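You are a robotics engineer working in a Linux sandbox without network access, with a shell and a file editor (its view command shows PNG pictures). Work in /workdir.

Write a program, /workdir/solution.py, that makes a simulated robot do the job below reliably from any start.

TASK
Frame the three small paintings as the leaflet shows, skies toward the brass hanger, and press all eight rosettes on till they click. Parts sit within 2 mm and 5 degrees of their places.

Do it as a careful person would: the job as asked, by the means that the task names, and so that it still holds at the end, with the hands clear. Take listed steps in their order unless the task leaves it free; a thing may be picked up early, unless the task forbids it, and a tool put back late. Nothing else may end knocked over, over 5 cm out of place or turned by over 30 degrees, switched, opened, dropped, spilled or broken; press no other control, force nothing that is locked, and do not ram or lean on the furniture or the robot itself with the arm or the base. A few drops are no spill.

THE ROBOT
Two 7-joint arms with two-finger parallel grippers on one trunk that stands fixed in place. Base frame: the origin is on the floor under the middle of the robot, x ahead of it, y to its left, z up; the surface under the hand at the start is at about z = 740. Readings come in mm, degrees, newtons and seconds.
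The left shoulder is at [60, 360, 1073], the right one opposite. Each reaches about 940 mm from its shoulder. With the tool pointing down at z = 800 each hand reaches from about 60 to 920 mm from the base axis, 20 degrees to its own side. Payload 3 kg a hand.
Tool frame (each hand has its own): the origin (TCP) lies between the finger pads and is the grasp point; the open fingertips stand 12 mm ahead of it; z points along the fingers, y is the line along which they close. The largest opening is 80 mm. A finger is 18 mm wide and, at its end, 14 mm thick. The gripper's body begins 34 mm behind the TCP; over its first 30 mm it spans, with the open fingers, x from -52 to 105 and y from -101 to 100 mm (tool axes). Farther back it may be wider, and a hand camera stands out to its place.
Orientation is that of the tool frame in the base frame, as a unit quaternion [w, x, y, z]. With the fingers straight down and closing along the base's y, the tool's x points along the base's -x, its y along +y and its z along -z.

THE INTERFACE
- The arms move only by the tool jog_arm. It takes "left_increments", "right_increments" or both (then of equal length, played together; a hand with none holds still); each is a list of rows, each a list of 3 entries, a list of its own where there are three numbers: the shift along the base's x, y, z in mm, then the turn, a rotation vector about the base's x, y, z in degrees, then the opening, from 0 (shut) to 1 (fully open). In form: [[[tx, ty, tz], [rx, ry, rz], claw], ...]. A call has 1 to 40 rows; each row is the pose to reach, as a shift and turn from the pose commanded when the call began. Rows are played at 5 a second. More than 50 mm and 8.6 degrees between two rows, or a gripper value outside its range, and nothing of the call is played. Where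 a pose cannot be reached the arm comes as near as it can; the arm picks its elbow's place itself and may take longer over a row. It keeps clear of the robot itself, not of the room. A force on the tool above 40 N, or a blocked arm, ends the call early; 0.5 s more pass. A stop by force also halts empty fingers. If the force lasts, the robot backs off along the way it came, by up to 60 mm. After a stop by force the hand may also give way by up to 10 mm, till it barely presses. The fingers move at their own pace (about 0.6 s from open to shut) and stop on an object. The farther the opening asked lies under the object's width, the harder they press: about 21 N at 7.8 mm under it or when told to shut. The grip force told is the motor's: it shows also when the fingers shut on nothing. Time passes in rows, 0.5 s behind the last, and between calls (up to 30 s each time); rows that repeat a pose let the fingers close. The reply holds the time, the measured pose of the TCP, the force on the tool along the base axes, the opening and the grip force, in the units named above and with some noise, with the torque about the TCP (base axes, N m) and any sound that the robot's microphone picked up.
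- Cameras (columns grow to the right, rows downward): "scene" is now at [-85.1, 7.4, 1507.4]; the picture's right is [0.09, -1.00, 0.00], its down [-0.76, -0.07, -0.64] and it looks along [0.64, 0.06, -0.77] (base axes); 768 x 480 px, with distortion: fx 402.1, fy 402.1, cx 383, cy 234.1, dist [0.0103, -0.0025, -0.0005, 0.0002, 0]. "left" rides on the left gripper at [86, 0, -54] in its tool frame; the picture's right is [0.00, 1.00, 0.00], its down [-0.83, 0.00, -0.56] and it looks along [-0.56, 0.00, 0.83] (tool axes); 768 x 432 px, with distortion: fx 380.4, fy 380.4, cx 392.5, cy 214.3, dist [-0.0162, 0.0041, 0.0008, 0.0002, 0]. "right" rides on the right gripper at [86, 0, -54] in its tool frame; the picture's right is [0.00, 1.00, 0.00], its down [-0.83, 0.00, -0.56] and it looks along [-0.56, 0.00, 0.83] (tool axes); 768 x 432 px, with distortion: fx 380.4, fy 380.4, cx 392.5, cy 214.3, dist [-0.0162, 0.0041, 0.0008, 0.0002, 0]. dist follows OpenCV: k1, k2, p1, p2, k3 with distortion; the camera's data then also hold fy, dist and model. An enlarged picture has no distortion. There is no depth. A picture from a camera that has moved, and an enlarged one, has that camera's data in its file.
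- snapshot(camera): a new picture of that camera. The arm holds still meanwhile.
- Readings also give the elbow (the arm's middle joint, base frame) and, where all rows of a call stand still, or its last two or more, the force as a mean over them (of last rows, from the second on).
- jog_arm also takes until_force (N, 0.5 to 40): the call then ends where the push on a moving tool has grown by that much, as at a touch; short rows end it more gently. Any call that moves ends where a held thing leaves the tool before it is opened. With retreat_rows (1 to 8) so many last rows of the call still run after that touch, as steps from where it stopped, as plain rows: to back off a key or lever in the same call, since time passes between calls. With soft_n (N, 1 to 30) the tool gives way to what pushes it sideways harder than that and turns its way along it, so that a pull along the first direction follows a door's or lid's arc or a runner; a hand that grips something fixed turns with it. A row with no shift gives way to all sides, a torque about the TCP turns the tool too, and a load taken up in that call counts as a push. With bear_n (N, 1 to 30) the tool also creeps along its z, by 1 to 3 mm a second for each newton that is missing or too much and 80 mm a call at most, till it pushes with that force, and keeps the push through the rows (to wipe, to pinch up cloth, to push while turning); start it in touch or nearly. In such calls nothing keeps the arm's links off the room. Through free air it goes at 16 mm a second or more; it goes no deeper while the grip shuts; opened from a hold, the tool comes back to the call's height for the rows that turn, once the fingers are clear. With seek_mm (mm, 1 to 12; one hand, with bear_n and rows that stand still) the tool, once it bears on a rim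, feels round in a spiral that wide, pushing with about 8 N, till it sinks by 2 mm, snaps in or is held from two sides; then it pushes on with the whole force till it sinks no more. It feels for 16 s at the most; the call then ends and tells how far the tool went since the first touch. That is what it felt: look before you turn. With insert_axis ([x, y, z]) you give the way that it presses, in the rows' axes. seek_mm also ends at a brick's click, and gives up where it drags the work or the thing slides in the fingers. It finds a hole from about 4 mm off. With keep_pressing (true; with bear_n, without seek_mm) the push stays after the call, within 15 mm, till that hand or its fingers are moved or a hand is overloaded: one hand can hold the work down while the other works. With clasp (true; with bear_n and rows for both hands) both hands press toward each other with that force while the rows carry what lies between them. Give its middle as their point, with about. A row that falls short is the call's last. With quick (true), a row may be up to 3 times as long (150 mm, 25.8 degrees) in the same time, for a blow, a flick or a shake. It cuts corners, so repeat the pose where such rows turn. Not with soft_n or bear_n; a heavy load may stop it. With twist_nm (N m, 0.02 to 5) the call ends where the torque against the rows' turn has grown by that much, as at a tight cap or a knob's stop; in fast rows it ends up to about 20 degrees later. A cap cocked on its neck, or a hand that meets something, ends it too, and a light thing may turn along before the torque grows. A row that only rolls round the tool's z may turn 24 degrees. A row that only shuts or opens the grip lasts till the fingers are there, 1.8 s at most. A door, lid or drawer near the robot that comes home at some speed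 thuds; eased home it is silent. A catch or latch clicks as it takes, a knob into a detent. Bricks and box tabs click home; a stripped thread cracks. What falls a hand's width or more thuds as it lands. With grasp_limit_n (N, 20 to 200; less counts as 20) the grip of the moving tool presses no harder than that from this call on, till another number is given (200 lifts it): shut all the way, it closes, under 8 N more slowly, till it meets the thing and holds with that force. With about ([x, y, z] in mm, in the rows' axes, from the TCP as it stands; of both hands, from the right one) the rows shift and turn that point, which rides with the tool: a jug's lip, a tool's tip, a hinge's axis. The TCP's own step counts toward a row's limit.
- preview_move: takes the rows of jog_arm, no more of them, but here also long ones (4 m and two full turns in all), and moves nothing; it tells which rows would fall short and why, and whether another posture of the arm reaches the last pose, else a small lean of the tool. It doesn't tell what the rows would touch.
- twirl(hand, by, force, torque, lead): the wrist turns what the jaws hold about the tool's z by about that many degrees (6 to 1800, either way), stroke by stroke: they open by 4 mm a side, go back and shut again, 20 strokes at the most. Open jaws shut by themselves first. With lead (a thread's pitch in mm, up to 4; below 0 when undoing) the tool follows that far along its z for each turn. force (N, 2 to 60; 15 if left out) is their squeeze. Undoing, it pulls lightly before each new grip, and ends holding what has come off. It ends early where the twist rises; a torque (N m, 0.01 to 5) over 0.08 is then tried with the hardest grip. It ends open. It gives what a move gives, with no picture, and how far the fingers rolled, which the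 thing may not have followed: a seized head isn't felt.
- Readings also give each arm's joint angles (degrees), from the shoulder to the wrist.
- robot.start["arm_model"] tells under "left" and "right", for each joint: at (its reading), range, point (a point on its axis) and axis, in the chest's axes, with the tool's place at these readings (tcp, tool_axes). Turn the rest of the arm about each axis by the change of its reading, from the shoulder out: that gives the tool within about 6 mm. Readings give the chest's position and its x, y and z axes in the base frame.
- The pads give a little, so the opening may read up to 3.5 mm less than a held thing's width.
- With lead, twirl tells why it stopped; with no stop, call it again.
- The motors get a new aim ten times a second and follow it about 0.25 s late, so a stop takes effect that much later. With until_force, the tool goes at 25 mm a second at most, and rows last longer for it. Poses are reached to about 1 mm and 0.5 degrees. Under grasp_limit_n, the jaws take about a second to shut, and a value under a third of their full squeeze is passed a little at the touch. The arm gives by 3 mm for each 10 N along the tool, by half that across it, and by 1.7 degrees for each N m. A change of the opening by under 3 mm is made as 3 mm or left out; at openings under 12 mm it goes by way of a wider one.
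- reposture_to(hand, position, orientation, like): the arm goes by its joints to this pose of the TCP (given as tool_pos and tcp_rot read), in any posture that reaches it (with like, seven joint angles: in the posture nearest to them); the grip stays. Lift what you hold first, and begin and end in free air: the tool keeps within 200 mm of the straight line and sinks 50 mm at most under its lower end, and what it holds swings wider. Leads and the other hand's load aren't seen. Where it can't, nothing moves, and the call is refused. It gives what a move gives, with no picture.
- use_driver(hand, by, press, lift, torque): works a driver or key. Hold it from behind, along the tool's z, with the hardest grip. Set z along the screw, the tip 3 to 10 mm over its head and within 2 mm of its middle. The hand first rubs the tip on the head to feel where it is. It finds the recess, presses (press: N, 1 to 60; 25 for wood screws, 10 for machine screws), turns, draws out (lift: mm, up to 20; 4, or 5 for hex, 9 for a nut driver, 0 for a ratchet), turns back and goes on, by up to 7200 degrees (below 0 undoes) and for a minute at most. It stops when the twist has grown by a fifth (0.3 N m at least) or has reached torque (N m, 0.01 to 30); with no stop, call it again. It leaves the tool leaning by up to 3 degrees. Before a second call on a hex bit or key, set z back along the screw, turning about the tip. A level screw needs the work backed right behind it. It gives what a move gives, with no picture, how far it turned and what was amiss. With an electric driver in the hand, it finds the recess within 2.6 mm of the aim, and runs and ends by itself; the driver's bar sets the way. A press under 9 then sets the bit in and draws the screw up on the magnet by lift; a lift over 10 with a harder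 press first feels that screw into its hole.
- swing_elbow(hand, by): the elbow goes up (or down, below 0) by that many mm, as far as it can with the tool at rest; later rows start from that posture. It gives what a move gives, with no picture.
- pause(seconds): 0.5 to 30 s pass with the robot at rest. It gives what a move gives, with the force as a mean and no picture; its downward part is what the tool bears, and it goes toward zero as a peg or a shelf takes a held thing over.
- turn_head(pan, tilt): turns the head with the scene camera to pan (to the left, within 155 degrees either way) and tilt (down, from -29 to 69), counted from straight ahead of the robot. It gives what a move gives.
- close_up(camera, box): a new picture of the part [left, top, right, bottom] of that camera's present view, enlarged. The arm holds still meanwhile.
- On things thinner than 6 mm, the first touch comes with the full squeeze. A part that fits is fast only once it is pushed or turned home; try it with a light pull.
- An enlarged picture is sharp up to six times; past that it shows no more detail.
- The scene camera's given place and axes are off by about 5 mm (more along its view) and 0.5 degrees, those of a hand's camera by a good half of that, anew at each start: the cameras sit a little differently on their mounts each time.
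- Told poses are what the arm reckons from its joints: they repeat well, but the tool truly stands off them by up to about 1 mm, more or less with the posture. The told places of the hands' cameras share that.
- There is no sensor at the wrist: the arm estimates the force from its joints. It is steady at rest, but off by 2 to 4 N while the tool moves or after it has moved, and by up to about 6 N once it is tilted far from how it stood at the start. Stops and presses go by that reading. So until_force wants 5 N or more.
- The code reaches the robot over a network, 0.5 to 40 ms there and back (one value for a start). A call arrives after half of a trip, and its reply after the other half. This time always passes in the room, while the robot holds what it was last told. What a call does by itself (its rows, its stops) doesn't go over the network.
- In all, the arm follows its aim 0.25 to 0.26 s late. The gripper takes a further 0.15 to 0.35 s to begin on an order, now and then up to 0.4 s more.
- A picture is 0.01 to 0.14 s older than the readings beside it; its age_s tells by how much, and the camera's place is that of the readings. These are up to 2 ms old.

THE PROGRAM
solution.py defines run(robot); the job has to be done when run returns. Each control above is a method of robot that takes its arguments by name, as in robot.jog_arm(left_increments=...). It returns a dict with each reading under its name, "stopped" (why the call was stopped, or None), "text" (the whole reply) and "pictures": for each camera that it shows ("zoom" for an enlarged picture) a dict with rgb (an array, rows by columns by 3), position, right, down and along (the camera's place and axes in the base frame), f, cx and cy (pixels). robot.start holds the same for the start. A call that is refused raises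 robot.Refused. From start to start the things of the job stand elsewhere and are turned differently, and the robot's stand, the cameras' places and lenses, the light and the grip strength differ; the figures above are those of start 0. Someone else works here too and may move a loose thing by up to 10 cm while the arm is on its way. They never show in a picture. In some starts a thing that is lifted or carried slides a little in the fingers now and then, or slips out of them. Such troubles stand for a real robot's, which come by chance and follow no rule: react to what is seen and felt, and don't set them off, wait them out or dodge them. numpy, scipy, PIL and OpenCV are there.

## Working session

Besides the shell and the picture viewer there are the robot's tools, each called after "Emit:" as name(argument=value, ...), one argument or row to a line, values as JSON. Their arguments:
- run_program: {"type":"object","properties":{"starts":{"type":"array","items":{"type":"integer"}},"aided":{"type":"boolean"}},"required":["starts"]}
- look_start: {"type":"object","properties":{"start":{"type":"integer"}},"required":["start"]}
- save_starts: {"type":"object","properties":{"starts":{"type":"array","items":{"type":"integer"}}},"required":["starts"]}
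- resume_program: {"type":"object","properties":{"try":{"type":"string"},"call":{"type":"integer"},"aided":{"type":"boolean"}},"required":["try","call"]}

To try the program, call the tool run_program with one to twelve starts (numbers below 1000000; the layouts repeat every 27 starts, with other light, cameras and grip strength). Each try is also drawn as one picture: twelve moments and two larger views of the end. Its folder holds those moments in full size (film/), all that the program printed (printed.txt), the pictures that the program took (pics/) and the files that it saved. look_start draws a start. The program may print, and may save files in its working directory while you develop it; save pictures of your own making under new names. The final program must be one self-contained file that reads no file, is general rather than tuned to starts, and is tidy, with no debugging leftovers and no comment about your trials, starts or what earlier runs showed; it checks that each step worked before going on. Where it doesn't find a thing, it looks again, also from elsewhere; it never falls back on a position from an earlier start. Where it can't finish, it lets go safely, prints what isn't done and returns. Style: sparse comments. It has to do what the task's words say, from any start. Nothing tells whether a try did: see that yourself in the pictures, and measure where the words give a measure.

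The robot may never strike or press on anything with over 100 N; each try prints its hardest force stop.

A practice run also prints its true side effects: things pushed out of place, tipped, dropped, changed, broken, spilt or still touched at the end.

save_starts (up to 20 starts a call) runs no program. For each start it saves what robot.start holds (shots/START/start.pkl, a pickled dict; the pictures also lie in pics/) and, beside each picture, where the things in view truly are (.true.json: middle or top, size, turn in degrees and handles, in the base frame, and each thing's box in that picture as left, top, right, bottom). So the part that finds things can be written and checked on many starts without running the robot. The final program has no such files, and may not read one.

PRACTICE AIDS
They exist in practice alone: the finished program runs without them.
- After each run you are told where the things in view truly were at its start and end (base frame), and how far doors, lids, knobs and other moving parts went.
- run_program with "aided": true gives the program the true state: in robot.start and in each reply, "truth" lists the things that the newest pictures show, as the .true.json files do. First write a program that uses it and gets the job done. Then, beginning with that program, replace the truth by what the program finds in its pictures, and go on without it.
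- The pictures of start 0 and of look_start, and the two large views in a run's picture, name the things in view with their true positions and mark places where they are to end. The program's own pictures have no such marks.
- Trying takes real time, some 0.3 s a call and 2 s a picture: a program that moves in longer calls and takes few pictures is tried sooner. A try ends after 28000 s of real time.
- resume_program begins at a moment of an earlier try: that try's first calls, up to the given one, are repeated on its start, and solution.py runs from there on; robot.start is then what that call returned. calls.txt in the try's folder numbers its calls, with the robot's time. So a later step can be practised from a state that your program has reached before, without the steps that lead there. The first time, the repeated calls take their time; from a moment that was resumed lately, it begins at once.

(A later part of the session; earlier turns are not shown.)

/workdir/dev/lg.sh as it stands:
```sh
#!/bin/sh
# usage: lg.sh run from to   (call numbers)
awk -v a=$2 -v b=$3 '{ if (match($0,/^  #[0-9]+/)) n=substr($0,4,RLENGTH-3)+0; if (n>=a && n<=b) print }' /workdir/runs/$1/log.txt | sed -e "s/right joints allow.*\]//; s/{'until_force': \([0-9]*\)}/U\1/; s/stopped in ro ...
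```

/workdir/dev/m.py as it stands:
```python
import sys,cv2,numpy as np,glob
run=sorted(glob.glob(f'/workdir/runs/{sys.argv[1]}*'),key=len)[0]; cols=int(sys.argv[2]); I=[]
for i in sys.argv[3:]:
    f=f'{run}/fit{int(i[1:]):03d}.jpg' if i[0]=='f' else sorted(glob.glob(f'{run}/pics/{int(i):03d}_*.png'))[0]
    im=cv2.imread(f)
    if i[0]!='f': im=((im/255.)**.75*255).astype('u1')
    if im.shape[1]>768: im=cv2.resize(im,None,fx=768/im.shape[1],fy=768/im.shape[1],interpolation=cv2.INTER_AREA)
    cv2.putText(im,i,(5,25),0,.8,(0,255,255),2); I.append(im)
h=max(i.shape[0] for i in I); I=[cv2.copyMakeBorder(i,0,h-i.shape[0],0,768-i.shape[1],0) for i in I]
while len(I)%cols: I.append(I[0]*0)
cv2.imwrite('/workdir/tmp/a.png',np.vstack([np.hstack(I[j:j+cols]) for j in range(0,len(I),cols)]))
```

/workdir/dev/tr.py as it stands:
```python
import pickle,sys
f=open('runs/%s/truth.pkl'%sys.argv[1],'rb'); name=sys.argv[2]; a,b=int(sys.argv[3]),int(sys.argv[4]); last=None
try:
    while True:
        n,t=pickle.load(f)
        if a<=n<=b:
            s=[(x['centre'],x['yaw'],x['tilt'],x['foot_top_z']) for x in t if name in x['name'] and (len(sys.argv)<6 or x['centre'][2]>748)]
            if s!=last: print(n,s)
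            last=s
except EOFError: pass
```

Emit:
run_program(
  starts=[31,32,33,34,35,36,37,38],
  aided=true,
)

```text
start 31: the program ran to its end; ended at 749 s after 311 calls; force stops 0; side effects: none; picture: runs/030_start31/film.png
truly, at the start (base frame, mm): small hill painting middle [855.0, -315.0, 744.0], turned 170.0 degrees; small field painting middle [468.0, -70.0, 744.0], turned 52.0 degrees; small moor painting middle [727.0, -463.0, 744.0], turned -122.0 degrees; long frame rail middle [442.0, 258.0, 749.0], turned -95.0 degrees; long frame rail middle [622.0, 369.0, 749.0], turned -85.0 degrees; short frame rail middle [538.0, 373.0, 749.0], turned -108.0 degrees; short frame rail middle [860.0, 523.0, 749.0], turned 10.0 degrees; short frame rail middle [773.0, 301.0, 749.0], turned -4.0 degrees; short frame rail middle [871.0, 411.0, 749.0], turned -10.0 degrees; brass rosette middle [780.0, 91.0, 747.0], turned 171.0 degrees; brass rosette middle [542.0, -218.0, 747.0], turned 176.0 degrees; brass rosette middle [571.0, -257.0, 747.0], turned 23.0 degrees; brass rosette middle [402.0, -287.0, 747.0], turned -29.0 degrees; brass rosette middle [614.0, -279.0, 747.0], turned -55.0 degrees; brass rosette middle [570.0, -145.0, 747.0], turned -143.0 degrees; brass rosette middle [594.0, -373.0, 747.0], turned -135.0 degrees
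truly, at the end (base frame, mm): small hill painting middle [504.0, 25.0, 745.0], turned 136.0 degrees; small field painting middle [662.0, 30.0, 752.0], turned -90.0 degrees; small moor painting middle [659.0, -45.0, 750.0], turned -90.0 degrees; long frame rail middle [442.0, 258.0, 749.0], turned -95.0 degrees; long frame rail middle [622.0, 369.0, 749.0], turned -85.0 degrees; short frame rail middle [538.0, 373.0, 749.0], turned -108.0 degrees; short frame rail middle [860.0, 523.0, 749.0], turned 10.0 degrees; short frame rail middle [773.0, 301.0, 749.0], turned -4.0 degrees; short frame rail middle [871.0, 411.0, 749.0], turned -10.0 degrees; brass rosette middle [780.0, 91.0, 747.0], turned 171.0 degrees; brass rosette middle [542.0, -218.0, 747.0], turned 176.0 degrees; brass rosette middle [571.0, -257.0, 747.0], turned 23.0 degrees; brass rosette middle [402.0, -287.0, 747.0], turned -29.0 degrees; brass rosette middle [614.0, -279.0, 747.0], turned -55.0 degrees; brass rosette middle [570.0, -145.0, 747.0], turned -143.0 degrees; brass rosette middle [594.0, -373.0, 747.0], turned -135.0 degrees
32 the moor painting does not lie as it seemed to
83 the field painting slipped out of the fingers
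99 the field painting does not lie as it seemed to
112 the field painting does not lie as it seemed to
129 the field painting is not where it was
146 the field painting is not where it was
160 the field painting does not lie as it seemed to
174 the field painting does not lie as it seemed to
192 the field painting is not where it was
206 the field painting does not lie as it seemed to
263 the fingers did not close on the field painting alone
280 the field painting is not where it was
294 the field painting does not lie as it seemed to
308 the field painting does not lie as it seemed to
Not done: 1 x hill painting not fitted, 1 x field painting not fitted, 2 x long rail not fitted, 4 x short rail not fitted, 8 x rosette not fitted

start 32: the program ran to its end; ended at 913 s after 579 calls; force stops 0; side effects: none; picture: runs/030_start32/film.png
truly, at the start (base frame, mm): small hill painting middle [636.0, -134.0, 744.0], turned 37.0 degrees; small field painting middle [401.0, -74.0, 744.0], turned 60.0 degrees; small moor painting middle [524.0, 213.0, 744.0], turned -145.0 degrees; long frame rail middle [467.0, 503.0, 749.0], turned 77.0 degrees; long frame rail middle [578.0, 539.0, 749.0], turned -84.0 degrees; short frame rail middle [812.0, 319.0, 749.0], turned -72.0 degrees; short frame rail middle [724.0, 443.0, 749.0], turned -3.0 degrees; short frame rail middle [750.0, 516.0, 749.0], turned 2.0 degrees; short frame rail middle [824.0, 670.0, 749.0], turned -163.0 degrees; brass rosette middle [545.0, -66.0, 747.0], turned -118.0 degrees; brass rosette middle [653.0, -270.0, 747.0], turned 2.0 degrees; brass rosette middle [552.0, -214.0, 747.0], turned 163.0 degrees; brass rosette middle [694.0, -249.0, 747.0], turned 129.0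 degrees; brass rosette middle [794.0, 57.0, 747.0], turned -133.0 degrees; brass rosette middle [807.0, -163.0, 747.0], turned -159.0 degrees; brass rosette middle [898.0, -182.0, 747.0], turned -132.0 degrees
truly, at the end (base frame, mm): small hill painting middle [660.0, 255.0, 750.0], turned -90.0 degrees; small field painting middle [660.0, 180.0, 750.0], turned -90.0 degrees; small moor painting middle [660.0, 106.0, 750.0], turned -90.0 degrees; long frame rail middle [710.0, 180.0, 758.0], turned 90.0 degrees; long frame rail middle [610.0, 180.0, 758.0], turned -90.0 degrees; short frame rail middle [659.0, 293.0, 758.0], turned 0.0 degrees; short frame rail middle [660.0, 143.0, 758.0], turned 0.0 degrees; short frame rail middle [661.0, 68.0, 758.0], turned 0.0 degrees; short frame rail middle [660.0, 218.0, 758.0], turned -180.0 degrees; brass rosette middle [609.0, 293.0, 774.0], turned -93.0 degrees; brass rosette middle [610.0, 143.0, 774.0], turned 0.0 degrees; brass rosette middle [710.0, 218.0, 774.0], turned 162.0 degrees; brass rosette middle [610.0, 68.0, 774.0], turned 143.0 degrees; brass rosette middle [610.0, 218.0, 774.0], turned -90.0 degrees; brass rosette middle [710.0, 68.0, 774.0], turned -159.0 degrees; brass rosette middle [710.0, 143.0, 774.0], turned -121.0 degrees
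393 the rosette is not where it was
The frame is assembled.

start 33: the program ran to its end; ended at 909 s after 591 calls; force stops 0; side effects: none; picture: runs/030_start33/film.png
truly, at the start (base frame, mm): small hill painting middle [441.0, -339.0, 744.0], turned -127.0 degrees; small field painting middle [918.0, -364.0, 744.0], turned 128.0 degrees; small moor painting middle [503.0, -42.0, 744.0], turned 153.0 degrees; long frame rail middle [569.0, 304.0, 749.0], turned -89.0 degrees; long frame rail middle [613.0, 305.0, 749.0], turned -90.0 degrees; short frame rail middle [751.0, 163.0, 749.0], turned 170.0 degrees; short frame rail middle [703.0, 335.0, 749.0], turned 70.0 degrees; short frame rail middle [896.0, 322.0, 749.0], turned -146.0 degrees; short frame rail middle [484.0, 367.0, 749.0], turned -89.0 degrees; brass rosette middle [755.0, -223.0, 747.0], turned 0.0 degrees; brass rosette middle [791.0, -334.0, 747.0], turned -16.0 degrees; brass rosette middle [597.0, -366.0, 747.0], turned -40.0 degrees; brass rosette middle [689.0, -311.0, 747.0], turned -32.0 degrees; brass rosette middle [533.0, -241.0, 747.0], turned 63.0 degrees; brass rosette middle [486.0, -499.0, 747.0], turned 149.0 degrees; brass rosette middle [648.0, -344.0, 747.0], turned -172.0 degrees
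truly, at the end (base frame, mm): small hill painting middle [661.0, 55.0, 750.0], turned -90.0 degrees; small field painting middle [660.0, -20.0, 750.0], turned -90.0 degrees; small moor painting middle [660.0, -96.0, 750.0], turned -90.0 degrees; long frame rail middle [710.0, -20.0, 758.0], turned -90.0 degrees; long frame rail middle [611.0, -20.0, 758.0], turned -90.0 degrees; short frame rail middle [660.0, -58.0, 758.0], turned -180.0 degrees; short frame rail middle [661.0, 92.0, 758.0], turned 180.0 degrees; short frame rail middle [660.0, -133.0, 758.0], turned 0.0 degrees; short frame rail middle [661.0, 17.0, 758.0], turned 0.0 degrees; brass rosette middle [710.0, -57.0, 774.0], turned 18.0 degrees; brass rosette middle [610.0, 17.0, 774.0], turned -20.0 degrees; brass rosette middle [610.0, -133.0, 774.0], turned -53.0 degrees; brass rosette middle [710.0, 93.0, 774.0], turned 20.0 degrees; brass rosette middle [610.0, -58.0, 774.0], turned 52.0 degrees; brass rosette middle [710.0, 18.0, 774.0], turned 129.0 degrees; brass rosette middle [610.0, 92.0, 774.0], turned 180.0 degrees
The frame is assembled.

start 34: the program ran to its end; ended at 887 s after 580 calls; force stops 1, the hardest at 40 N; side effects: none; picture: runs/030_start34/film.png
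truly, at the start (base frame, mm): small hill painting middle [389.0, -65.0, 744.0], turned -109.0 degrees; small field painting middle [495.0, -188.0, 744.0], turned -158.0 degrees; small moor painting middle [488.0, 158.0, 744.0], turned -124.0 degrees; long frame rail middle [543.0, 407.0, 749.0], turned 100.0 degrees; long frame rail middle [613.0, 510.0, 749.0], turned -90.0 degrees; short frame rail middle [737.0, 358.0, 749.0], turned 2.0 degrees; short frame rail middle [804.0, 448.0, 749.0], turned 1.0 degrees; short frame rail middle [726.0, 524.0, 749.0], turned -21.0 degrees; short frame rail middle [798.0, 632.0, 749.0], turned -174.0 degrees; brass rosette middle [624.0, -44.0, 747.0], turned 110.0 degrees; brass rosette middle [615.0, -132.0, 747.0], turned 36.0 degrees; brass rosette middle [815.0, 49.0, 747.0], turned 117.0 degrees; brass rosette middle [652.0, -198.0, 747.0], turned 124.0 degrees; brass rosette middle [559.0, 38.0, 747.0], turned 114.0 degrees; brass rosette middle [836.0, -133.0, 747.0], turned -177.0 degrees; brass rosette middle [602.0, 16.0, 747.0], turned -143.0 degrees
truly, at the end (base frame, mm): small hill painting middle [659.0, 255.0, 750.0], turned -90.0 degrees; small field painting middle [660.0, 180.0, 750.0], turned -90.0 degrees; small moor painting middle [661.0, 104.0, 750.0], turned -90.0 degrees; long frame rail middle [610.0, 180.0, 758.0], turned 90.0 degrees; long frame rail middle [710.0, 180.0, 758.0], turned -90.0 degrees; short frame rail middle [661.0, 67.0, 758.0], turned 0.0 degrees; short frame rail middle [660.0, 217.0, 758.0], turned 0.0 degrees; short frame rail middle [660.0, 142.0, 758.0], turned 0.0 degrees; short frame rail middle [659.0, 292.0, 758.0], turned -180.0 degrees; brass rosette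 middle [610.0, 217.0, 774.0], turned 124.0 degrees; brass rosette middle [710.0, 218.0, 774.0], turned 60.0 degrees; brass rosette middle [710.0, 143.0, 774.0], turned 164.0 degrees; brass rosette middle [610.0, 142.0, 774.0], turned 143.0 degrees; brass rosette middle [710.0, 293.0, 774.0], turned 125.0 degrees; brass rosette middle [711.0, 68.0, 774.0], turned 160.0 degrees; brass rosette middle [610.0, 292.0, 774.0], turned -56.0 degrees
The frame is assembled.

start 35: the program ran to its end; ended at 1475 s after 855 calls; force stops 0; side effects: none; picture: runs/030_start35/film.png
truly, at the start (base frame, mm): small hill painting middle [629.0, -309.0, 744.0], turned -89.0 degrees; small field painting middle [408.0, -276.0, 744.0], turned 85.0 degrees; small moor painting middle [436.0, 28.0, 744.0], turned 82.0 degrees; long frame rail middle [469.0, 340.0, 749.0], turned 42.0 degrees; long frame rail middle [620.0, 341.0, 749.0], turned -93.0 degrees; short frame rail middle [745.0, 201.0, 749.0], turned 8.0 degrees; short frame rail middle [761.0, 344.0, 749.0], turned 178.0 degrees; short frame rail middle [491.0, 149.0, 749.0], turned 7.0 degrees; short frame rail middle [758.0, 433.0, 749.0], turned 5.0 degrees; brass rosette middle [800.0, -31.0, 747.0], turned -49.0 degrees; brass rosette middle [532.0, -155.0, 747.0], turned -87.0 degrees; brass rosette middle [804.0, -375.0, 747.0], turned -27.0 degrees; brass rosette middle [904.0, -229.0, 747.0], turned -26.0 degrees; brass rosette middle [640.0, -123.0, 747.0], turned 113.0 degrees; brass rosette middle [744.0, -308.0, 747.0], turned -126.0 degrees; brass rosette middle [494.0, -386.0, 747.0], turned 99.0 degrees
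truly, at the end (base frame, mm): small hill painting middle [660.0, 106.0, 750.0], turned -90.0 degrees; small field painting middle [660.0, 31.0, 750.0], turned -90.0 degrees; small moor painting middle [660.0, -44.0, 750.0], turned -90.0 degrees; long frame rail middle [709.0, 31.0, 758.0], turned -90.0 degrees; long frame rail middle [610.0, 31.0, 758.0], turned -90.0 degrees; short frame rail middle [659.0, 143.0, 758.0], turned 0.0 degrees; short frame rail middle [660.0, -7.0, 758.0], turned 0.0 degrees; short frame rail middle [660.0, -82.0, 758.0], turned 0.0 degrees; short frame rail middle [659.0, 69.0, 758.0], turned 0.0 degrees; brass rosette middle [709.0, 68.0, 774.0], turned -58.0 degrees; brass rosette middle [709.0, 143.0, 774.0], turned -52.0 degrees; brass rosette middle [610.0, -82.0, 774.0], turned -15.0 degrees; brass rosette middle [710.0, -82.0, 774.0], turned -50.0 degrees; brass rosette middle [609.0, 143.0, 774.0], turned 58.0 degrees; brass rosette middle [609.0, 68.0, 774.0], turned -108.0 degrees; brass rosette middle [610.0, -7.0, 774.0], turned 90.0 degrees
38 the right arm did not get there: stopped in row 3 (right hand): the held thing left the tool; the commanded pose is now the measured one
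136 the moor painting slipped out of the fingers
308 the short rail slipped out of the fingers
355 the short rail slipped out of the fingers
374 the short rail slipped out of the fingers
412 the short rail slipped out of the fingers
434 the short rail slipped out of the fingers
529 the short rail slipped out of the fingers
The frame is assembled.

start 36: the program ran to its end; ended at 940 s after 604 calls; force stops 0; side effects: none; picture: runs/030_start36/film.png
truly, at the start (base frame, mm): small hill painting middle [388.0, -341.0, 744.0], turned -98.0 degrees; small field painting middle [853.0, -362.0, 744.0], turned -167.0 degrees; small moor painting middle [656.0, -484.0, 744.0], turned 88.0 degrees; long frame rail middle [356.0, 116.0, 749.0], turned 66.0 degrees; long frame rail middle [501.0, 75.0, 749.0], turned -76.0 degrees; short frame rail middle [674.0, 184.0, 749.0], turned -176.0 degrees; short frame rail middle [700.0, 369.0, 749.0], turned -32.0 degrees; short frame rail middle [674.0, 272.0, 749.0], turned 174.0 degrees; short frame rail middle [838.0, 182.0, 749.0], turned 84.0 degrees; brass rosette middle [615.0, -196.0, 747.0], turned -97.0 degrees; brass rosette middle [483.0, -163.0, 747.0], turned 173.0 degrees; brass rosette middle [527.0, -227.0, 747.0], turned 88.0 degrees; brass rosette middle [789.0, -279.0, 747.0], turned -164.0 degrees; brass rosette middle [788.0, 52.0, 747.0], turned 44.0 degrees; brass rosette middle [588.0, -249.0, 747.0], turned -177.0 degrees; brass rosette middle [583.0, -366.0, 747.0], turned -95.0 degrees
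truly, at the end (base frame, mm): small hill painting middle [660.0, 56.0, 750.0], turned -90.0 degrees; small field painting middle [660.0, -19.0, 750.0], turned -90.0 degrees; small moor painting middle [659.0, -94.0, 750.0], turned -90.0 degrees; long frame rail middle [710.0, -19.0, 758.0], turned 90.0 degrees; long frame rail middle [610.0, -19.0, 758.0], turned -90.0 degrees; short frame rail middle [660.0, -57.0, 758.0], turned 180.0 degrees; short frame rail middle [660.0, 93.0, 758.0], turned 0.0 degrees; short frame rail middle [660.0, 18.0, 758.0], turned 180.0 degrees; short frame rail middle [660.0, -132.0, 758.0], turned 0.0 degrees; brass rosette middle [610.0, -132.0, 774.0], turned -159.0 degrees; brass rosette middle [610.0, 18.0, 774.0], turned -162.0 degrees; brass rosette middle [710.0, -57.0, 774.0], turned 90.0 degrees; brass rosette middle [610.0, -57.0, 774.0], turned -161.0 degrees; brass rosette middle [710.0, -132.0, 774.0], turned 57.0 degrees; brass rosette middle [610.0, 93.0, 774.0], turned -160.0 degrees; brass rosette middle [710.0, 18.0, 774.0], turned -91.0 degrees
95 the field painting is not where it was
118 the right arm did not get there: stopped in row 3 (right hand): the held thing left the tool; the commanded pose is now the measured one
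The frame is assembled.

start 37: the program ran to its end; ended at 917 s after 597 calls; force stops 0; side effects: none; picture: runs/030_start37/film.png
truly, at the start (base frame, mm): small hill painting middle [762.0, -308.0, 744.0], turned -161.0 degrees; small field painting middle [639.0, -454.0, 744.0], turned 104.0 degrees; small moor painting middle [505.0, -91.0, 744.0], turned 30.0 degrees; long frame rail middle [579.0, 337.0, 749.0], turned 88.0 degrees; long frame rail middle [636.0, 320.0, 749.0], turned -88.0 degrees; short frame rail middle [467.0, 101.0, 749.0], turned -9.0 degrees; short frame rail middle [778.0, 243.0, 749.0], turned -30.0 degrees; short frame rail middle [874.0, 378.0, 749.0], turned 7.0 degrees; short frame rail middle [779.0, 507.0, 749.0], turned -63.0 degrees; brass rosette middle [772.0, -154.0, 747.0], turned 38.0 degrees; brass rosette middle [721.0, -228.0, 747.0], turned 165.0 degrees; brass rosette middle [659.0, -145.0, 747.0], turned 169.0 degrees; brass rosette middle [593.0, -328.0, 747.0], turned 119.0 degrees; brass rosette middle [788.0, -210.0, 747.0], turned -161.0 degrees; brass rosette middle [838.0, -60.0, 747.0], turned -49.0 degrees; brass rosette middle [724.0, -156.0, 747.0], turned 59.0 degrees
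truly, at the end (base frame, mm): small hill painting middle [710.0, 105.0, 750.0], turned -90.0 degrees; small field painting middle [710.0, 30.0, 750.0], turned -90.0 degrees; small moor painting middle [710.0, -45.0, 750.0], turned -90.0 degrees; long frame rail middle [660.0, 30.0, 758.0], turned 90.0 degrees; long frame rail middle [760.0, 30.0, 758.0], turned -90.0 degrees; short frame rail middle [710.0, -7.0, 758.0], turned 0.0 degrees; short frame rail middle [709.0, 68.0, 758.0], turned 0.0 degrees; short frame rail middle [710.0, -82.0, 758.0], turned 0.0 degrees; short frame rail middle [710.0, 143.0, 758.0], turned 0.0 degrees; brass rosette middle [660.0, 143.0, 774.0], turned -1.0 degrees; brass rosette middle [760.0, -82.0, 774.0], turned 160.0 degrees; brass rosette middle [760.0, 143.0, 774.0], turned -121.0 degrees; brass rosette middle [660.0, 68.0, 774.0], turned 140.0 degrees; brass rosette middle [660.0, -82.0, 774.0], turned -159.0 degrees; brass rosette middle [760.0, 68.0, 774.0], turned 120.0 degrees; brass rosette middle [660.0, -7.0, 774.0], turned 58.0 degrees
159 the long rail is not where it was
The frame is assembled.

start 38: the program ran to its end; ended at 1024 s after 655 calls; force stops 0; side effects: none; picture: runs/030_start38/film.png
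truly, at the start (base frame, mm): small hill painting middle [531.0, -399.0, 744.0], turned 111.0 degrees; small field painting middle [604.0, -263.0, 744.0], turned -49.0 degrees; small moor painting middle [474.0, -106.0, 744.0], turned 69.0 degrees; long frame rail middle [554.0, 367.0, 749.0], turned -90.0 degrees; long frame rail middle [621.0, 338.0, 749.0], turned -97.0 degrees; short frame rail middle [777.0, 222.0, 749.0], turned 7.0 degrees; short frame rail middle [708.0, 483.0, 749.0], turned -112.0 degrees; short frame rail middle [762.0, 324.0, 749.0], turned 4.0 degrees; short frame rail middle [411.0, 395.0, 749.0], turned 97.0 degrees; brass rosette middle [503.0, 104.0, 747.0], turned -154.0 degrees; brass rosette middle [759.0, -310.0, 747.0], turned -103.0 degrees; brass rosette middle [835.0, -445.0, 747.0], turned -177.0 degrees; brass rosette middle [796.0, -82.0, 747.0], turned -107.0 degrees; brass rosette middle [653.0, -135.0, 747.0], turned -14.0 degrees; brass rosette middle [731.0, -249.0, 747.0], turned 107.0 degrees; brass rosette middle [615.0, -434.0, 747.0], turned -69.0 degrees
truly, at the end (base frame, mm): small hill painting middle [660.0, 105.0, 750.0], turned -90.0 degrees; small field painting middle [660.0, 30.0, 750.0], turned -90.0 degrees; small moor painting middle [660.0, -45.0, 750.0], turned -90.0 degrees; long frame rail middle [611.0, 30.0, 758.0], turned -90.0 degrees; long frame rail middle [710.0, 31.0, 758.0], turned -90.0 degrees; short frame rail middle [661.0, -7.0, 758.0], turned 0.0 degrees; short frame rail middle [660.0, 143.0, 758.0], turned 0.0 degrees; short frame rail middle [661.0, -82.0, 758.0], turned 0.0 degrees; short frame rail middle [660.0, 68.0, 758.0], turned -180.0 degrees; brass rosette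 middle [710.0, 143.0, 774.0], turned -165.0 degrees; brass rosette middle [610.0, 68.0, 774.0], turned -73.0 degrees; brass rosette middle [710.0, 68.0, 774.0], turned -162.0 degrees; brass rosette middle [711.0, -82.0, 774.0], turned -123.0 degrees; brass rosette middle [610.0, 143.0, 774.0], turned -109.0 degrees; brass rosette middle [710.0, -7.0, 774.0], turned 128.0 degrees; brass rosette middle [610.0, -7.0, 774.0], turned -50.0 degrees
60 the field painting is not where it was
77 the field painting is not where it was
The frame is assembled.
```

```bash
cd /workdir && python3 dev/tr.py 030_start31 field 70 320; grep -E "^survey|^choose|^approach|^examine|SETBACK|inspect|approach|likeliest" runs/030_start31/log.txt | sed 's/  */ /g' | cut -c1-200 | head -75
```

```text
70 [([468.0, -70.0, 744.0], 52.0, 0, [740.0, 749.0])]
76 [([470.0, -67.0, 745.0], 52.0, 0, [740.0, 750.0])]
77 [([470.0, -68.0, 757.0], 52.0, 0, [752.0, 762.0])]
79 [([662.0, 30.0, 786.0], -90.0, 1, [781.0, 791.0])]
80 [([662.0, 30.0, 757.0], -90.0, 1, [752.0, 762.0])]
82 [([662.0, 30.0, 752.0], -90.0, 2, [746.0, 758.0])]
survey 17 loose of 17, 0 examined (5.4s)
choose FIT moor painting at [ 729.71 -464.25 744.5 -31.85] tip 0 foot 0.0 -> [ 0. -75.] cost -0.5 right tool [ 729.71 -464.25 756.2 -31.85] open 74 grip [ 0. 16.2 0. ] (2.2s)
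 fit24 inspect moor painting q 0.11 d [ 2.28 11.21 0.05 0.01 -0.03 0.91] at [ 737.57 -455.93 740.05 -30.94] truth [788.0, -454.0, 744.0] yaw -122.0 tilt 0 z [740.0, 749.0]
SETBACK the moor painting does not lie as it seemed to
 fit25 likeliest #38 q 0.93 moor painting at [ 790.37 -455.11 744.75 -31.48] tip 0 foot 1.7 0.6s
 fit26 likeliest #38 q 0.96 moor painting at [ 790.62 -455.03 744.79 -31.53] tip 0 foot 0.7 0.2s
examine moor painting guess [ 796. -459. 744.5 -35. ] -> moor painting at [ 790.53 -454.97 744.5 -31.53] tip 0 foot 0.0 truth [788.0, -454.0, 744.0] yaw -122.0 tilt 0 z [740.0, 749.0] (4.9s)
survey 17 loose of 17, 1 examined (15.2s)
choose FIT moor painting at [ 790.53 -454.97 744.5 -31.53] tip 0 foot 0.0 -> [ 0. -75.] cost -0.5 right tool [ 790.53 -454.97 756.2 -31.53] open 74 grip [ 0. 16.2 0. ] (0.9s)
 fit27 inspect moor painting q 0.87 d [ 0.44 0.03 0.08 0. 0.04 -0.15] at [ 790.92 -455.17 740.08 -31.69] truth [788.0, -454.0, 744.0] yaw -122.0 tilt 0 z [740.0, 749.0]
 fit28 approach moor painting q 0.89 d [-0.21 0.25 0.41 0.03 -0. -0.04] at [ 790.91 -454.87 740.41 -31.73] truth [788.0, -454.0, 744.0] yaw -122.0 tilt 0 z [740.0, 749.0]
approach FIT moor painting at [ 790.95 -455.19 744.5 -31.69] tip 0 foot 0.0 -> [ 0. -75.] cost 0.0 right tool [ 791.28 -455.1 756.2 -31.69] open 74 grip [ 0. 16.2 0. ] (7.1s)
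survey 16 loose of 16, 0 examined (10.3s)
choose FIT field painting at [469.37 -69.57 744.5 142.82] tip 0 foot 0.0 -> [0. 0.] cost -0.2 right tool [469.37 -69.57 756.2 142.82] open 74 grip [ 0. 16.2 0. ] (1.7s)
 fit38 inspect field painting q 0.95 d [-0.14 -1.23 -0.09 -0. 0. -0.4 ] at [470.23 -68.67 739.91 142.43] truth [468.0, -70.0, 744.0] yaw 52.0 tilt 0 z [740.0, 749.0]
 fit39 approach field painting q 0.92 d [ 0.32 -0. 0.1 0.01 0. -0.04] at [470.02 -68.51 740.1 142.38] truth [468.0, -70.0, 744.0] yaw 52.0 tilt 0 z [740.0, 749.0]
approach FIT field painting at [470.28 -68.71 744.5 142.43] tip 0 foot 0.0 -> [0. 0.] cost 0.0 right tool [469.93 -68.45 756.2 142.43] open 74 grip [ 0. 16.2 0. ] (9.5s)
SETBACK the field painting slipped out of the fingers
 fit45 likeliest #93 q 0.79 field painting at [634.65 33.62 777.86 0.09] tip 0 foot 44.2 0.5s
 fit46 likeliest #93 q 0.76 field painting at [634.69 33.8 776.86 0.26] tip 0 foot 45.2 0.2s
examine field painting guess [664. 29. 744.5 0. ] -> field painting at [634.69 33.8 776.86 0.26] tip 0 foot 45.2 truth [662.0, 30.0, 752.0] yaw -90.0 tilt 2 z [746.0, 758.0] (6.0s)
survey 16 loose of 16, 1 examined (21.1s)
choose SET_ASIDE field painting at [634.69 33.8 776.86 0.26] tip 0 foot 45.2 -> [505. 25.] cost 0.5 left tool [632.54 35.85 788.18 -1.64] open 74 grip [ 0. 16.2 0. ] (0.4s)
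 fit47 inspect field painting q 0.50 d [-5.91 -2.33 -2.19 1.44 -1.91 -1.62] at [630.19 30.42 769.71 -2.94] truth [662.0, 30.0, 752.0] yaw -90.0 tilt 2 z [746.0, 758.0]
SETBACK the field painting does not lie as it seemed to
 fit48 likeliest #106 q 0.78 field painting at [634.07 34.71 774.07 0.08] tip 0 foot 41.8 1.1s
 fit49 likeliest #106 q 0.79 field painting at [634.14 34.66 773.83 0.02] tip 0 foot 41.2 0.6s
examine field painting guess [634.69 33.8 776.86 0.26] -> field painting at [634.14 34.66 773.83 0.02] tip 0 foot 41.2 truth [662.0, 30.0, 752.0] yaw -90.0 tilt 2 z [746.0, 758.0] (7.7s)
survey 16 loose of 16, 1 examined (25.7s)
choose SET_ASIDE field painting at [634.14 34.66 773.83 0.02] tip 0 foot 41.2 -> [505. 25.] cost 0.5 left tool [630.99 34.87 785.09 -0.26] open 74 grip [ 0. 16.2 0. ] (0.6s)
 fit50 inspect field painting q 0.37 d [-5.07 2.31 -2.73 -0.79 1.44 -0.64] at [631.1 36.77 765.43 -1.08] truth [662.0, 30.0, 752.0] yaw -90.0 tilt 2 z [746.0, 758.0]
SETBACK the field painting does not lie as it seemed to
 fit51 likeliest #120 q 0.75 field painting at [630.17 34.77 777.44 -0.08] tip 0 foot 33.8 0.8s
 fit52 likeliest #120 q 0.74 field painting at [630.15 34.78 777.46 -0.11] tip 0 foot 33.8 0.2s
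examine field painting guess [634.14 34.66 773.83 0.02] -> field painting at [630.15 34.78 777.46 -0.11] tip 0 foot 33.8 truth [662.0, 30.0, 752.0] yaw -90.0 tilt 2 z [746.0, 758.0] (6.2s)
survey 16 loose of 16, 1 examined (19.6s)
choose SET_ASIDE field painting at [630.15 34.78 777.46 -0.11] tip 0 foot 33.8 -> [505. 25.] cost 0.5 left tool [630.24 35.02 789.15 -0.1 ] open 74 grip [ 0. 16.2 0. ] (1.0s)
 fit53 inspect field painting q 0.59 d [ 1.05 1.77 -3.43 -0.43 -2.93 -0.13] at [631.38 36.36 769.49 -0.23] truth [662.0, 30.0, 752.0] yaw -90.0 tilt 2 z [746.0, 758.0]
 fit54 approach field painting q 0.61 d [-2.39 1.86 -2.71 1.18 -3.41 -0.17] at [629.4 38.25 766.64 -0.32] truth [662.0, 30.0, 752.0] yaw -90.0 tilt 2 z [746.0, 758.0]
SETBACK the field painting is not where it was
 fit55 likeliest #137 q 0.77 field painting at [633.89 34.44 773.44 0.05] tip 0 foot 42.5 0.7s
 fit56 likeliest #137 q 0.73 field painting at [633.88 34.43 773.5 0.08] tip 0 foot 43.0 0.2s
examine field painting guess [630.15 34.78 777.46 -0.11] -> field painting at [633.88 34.43 773.5 0.08] tip 0 foot 43.0 truth [662.0, 30.0, 752.0] yaw -90.0 tilt 2 z [746.0, 758.0] (5.7s)
survey 16 loose of 16, 1 examined (19.9s)
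choose SET_ASIDE field painting at [633.88 34.43 773.5 0.08] tip 0 foot 43.0 -> [505. 25.] cost 1.1 left tool [649.68 35.23 790.43 -1.03] open 74 grip [20. 16.2 0. ] (0.4s)
 fit57 inspect field painting q 0.67 d [-4.57 -5.17 -3.32 3.97 -7.03 0.08] at [632.17 29.06 765.23 0.42] truth [662.0, 30.0, 752.0] yaw -90.0 tilt 2 z [746.0, 758.0]
 fit58 approach field painting q 0.41 d [-2.41 3.97 -5.56 0.09 -5.72 -0.09] at [632.57 33.04 759.37 0.38] truth [662.0, 30.0, 752.0] yaw -90.0 tilt 2 z [746.0, 758.0]
SETBACK the field painting is not where it was
 fit59 likeliest #154 q 0.76 field painting at [634.11 34.63 774.32 0.1 ] tip 0 foot 41.6 0.7s
 fit60 likeliest #154 q 0.78 field painting at [634. 34.56 774.72 0.09] tip 0 foot 42.4 0.2s
examine field painting guess [633.88 34.43 773.5 0.08] -> field painting at [634. 34.56 774.72 0.09] tip 0 foot 42.4 truth [662.0, 30.0, 752.0] yaw -90.0 tilt 2 z [746.0, 758.0] (5.5s)
survey 16 loose of 16, 1 examined (19.5s)
choose SET_ASIDE field painting at [634. 34.56 774.72 0.09] tip 0 foot 42.4 -> [505. 25.] cost 1.5 right tool [630.96 35.05 786.01 179.46] open 74 grip [ 0. 16.2 0. ] (0.5s)
 fit61 inspect field painting q 0.33 d [-0.15 1.53 5.31 -2.82 3.23 1.93] at [633.41 35.89 775.35 0.68] truth [662.0, 30.0, 752.0] yaw -90.0 tilt 2 z [746.0, 758.0]
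SETBACK the field painting does not lie as it seemed to
 fit62 likeliest #168 q 0.78 field painting at [633.72 34.47 774.47 -0. ] tip 0 foot 42.9 0.6s
 fit63 likeliest #168 q 0.73 field painting at [634.62 32.86 771.2 0.05] tip 0 foot 48.6 0.2s
examine field painting guess [634. 34.56 774.72 0.09] -> field painting at [634.62 32.86 771.2 0.05] tip 0 foot 48.6 truth [662.0, 30.0, 752.0] yaw -90.0 tilt 2 z [746.0, 758.0] (5.3s)
survey 16 loose of 16, 1 examined (17.9s)
choose SET_ASIDE field painting at [634.62 32.86 771.2 0.05] tip 0 foot 48.6 -> [505. 25.] cost 0.8 left tool [641.34 37.18 784.36 -6.03] open 74 grip [10. 16.2 0. ] (0.6s)
 fit64 inspect field painting q 0.41 d [-5.88 1.81 -2.58 -1.2 5.23 1.9 ] at [630.5 31.84 762.58 -4.35] truth [662.0, 30.0, 752.0] yaw -90.0 tilt 2 z [746.0, 758.0]
SETBACK the field painting does not lie as it seemed to
 fit65 likeliest #183 q 0.80 field painting at [633.42 34.32 775.71 0.1 ] tip 0 foot 43.5 0.6s
 fit66 likeliest #183 q 0.81 field painting at [633.43 34.32 775.67 0.11] tip 0 foot 43.4 0.2s
examine field painting guess [634.62 32.86 771.2 0.05] -> field painting at [633.43 34.32 775.67 0.11] tip 0 foot 43.4 truth [662.0, 30.0, 752.0] yaw -90.0 tilt 2 z [746.0, 758.0] (6.6s)
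survey 16 loose of 16, 1 examined (19.5s)
choose SET_ASIDE field painting at [633.43 34.32 775.67 0.11] tip 0 foot 43.4 -> [505. 25.] cost 1.5 left tool [659.72 35.2 794.24 -0.88] open 74 grip [30. 16.2 0. ] (0.5s)
 fit67 inspect field painting q 0.52 d [-0.8 4.8 6.4 2.19 4.59 -1.05] at [631.92 39.41 776.9 -1.47] truth [662.0, 30.0, 752.0] yaw -90.0 tilt 2 z [746.0, 758.0]
 fit68 approach field painting q 0.57 d [-6.23 2.22 -3.56 2.35 5.64 1.64] at [625.98 41.83 772.24 0.44] truth [662.0, 30.0, 752.0] yaw -90.0 tilt 2 z [746.0, 758.0]
SETBACK the field painting is not where it was
 fit69 likeliest #200 q 0.78 field painting at [633.97 34.68 773.61 0.08] tip 0 foot 40.9 0.6s
 fit70 likeliest #200 q 0.77 field painting at [633.48 34.82 774.83 0.04] tip 0 foot 42.1 0.2s
examine field painting guess [633.43 34.32 775.67 0.11] -> field painting at [633.48 34.82 774.83 0.04] tip 0 foot 42.1 truth [662.0, 30.0, 752.0] yaw -90.0 tilt 2 z [746.0, 758.0] (5.9s)
survey 16 loose of 16, 1 examined (18.9s)
choose SET_ASIDE field painting at [633.48 34.82 774.83 0.04] tip 0 foot 42.1 -> [505. 25.] cost 1.7 right tool [640.26 35.35 788.64 179.41] open 74 grip [10. 16.2 0. ] (0.6s)
```

```bash
cd /workdir && python3 dev/m.py 030_start31 2 f45 f47 f53 f54 && sh dev/lg.sh 030_start31 78 93 170
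```

```text
 #79 jog_ r n26 [191.46 97.83 29.84] -> [662.5, 29.9, 798.3] w 57.0 F [-1.5, -3.1, 0.2] t 160.5 
 #80 jog_ r n2 [ 0.06 0.03 -27.61] U8 -> [662.5, 30.4, 771.0] w 57.0 F [-3.0, -4.0, 0.1] t 162.3 
 fit42 measure_load field painting q 0.50 d [ 0.25 -0.03 0.42 -0. 0.26 0.06] at [662.66 29.43 755.73 -0.19] 
 fit43 measure_load field painting q 0.85 d [ 1.98 0.86 -0.54 -0.84 -1.18 -0.47] at [664.52 30.23 754.77 -0.73] 
measure_load tool in part [-1.66 -0.12 16.27 1.05 2.21 0.84] tip 0 (0.1s)
 fit44 measure_board board q 0.80 d [-0.51 1.23 0.81 -0.04 -0.04 -0. ] at [661.96 30.24 740.81 0.02] 
sight [ 2.57 -0.02 7.97 -0.9 -1.25 -0.74] xy 2.98 top 9.10 (1.4s)
 #82 jog_ r n2 [-2.27 0.2 1.38] U8 -> [661.7, 30.0, 770.6] w 34.5 F [-2.0, -3.6, 0.6] t 163.0 stopped in row 1 (right hand): the held thing left the tool; the commanded p
 #83 jog_ r n2 [ 0. 0. 10.] -> [661.6, 29.6, 780.3] w 0.0 F [-2.7, -2.3, 1.1] t 163.9 
SETBACK the field painting slipped out of the fingers
 #84 paus r n1 0 -> [661.6, 29.6, 780.4] w 0.0 F [-2.8, -2.1, 1.4] t 165.4 
 #85 jog_ r n4 [ 0. 0. 79.6] -> [661.7, 30.3, 860.6] w 0.0 F [-0.8, -1.8, 0.3] t 166.8 
 #86 jog_ r n26 [-222.64 -485.93 99.57] -> [438.9, -455.6, 960.3] w 79.8 F [-3.2, -1.8, -0.1] t 173.2 
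 #87 jog_ r n11 [ -88.9 -194.4 39.7] -> [349.7, -650.4, 999.6] w 79.8 F [-1.2, -2.1, -0.8] t 175.9 
 #88 repo r n1 0 -> [350.1, -649.7, 999.7] w 79.8 F [-3.7, -1.8, 0.2] t 177.9 
 #91 jog_ l n26 [ 225.95 -482.71 -116.48] -> [576.1, 167.0, 883.5] w 80.1 F [0.5, -0.3, -0.5] t 186.1 
 #92 jog_ l n8 [ 63.52 -134.17 -32. ] -> [638.9, 32.9, 850.8] w 80.1 F [-0.9, 0.3, 0.5] t 188.2 
 fit45 likeliest #93 q 0.79 field painting at [634.65 33.62 777.86 0.09] tip 0 foot 44.2 0.5s
 fit46 likeliest #93 q 0.76 field painting at [634.69 33.8 776.86 0.26] tip 0 foot 45.2 0.2s
examine field painting guess [664. 29. 744.5 0. ] -> field painting at [634.69 33.8 776.86 0.26] tip 0 foot 45.2 truth [662.0, 30.0, 752.0] yaw -90.0 tilt 2 z [746.0, 758
```

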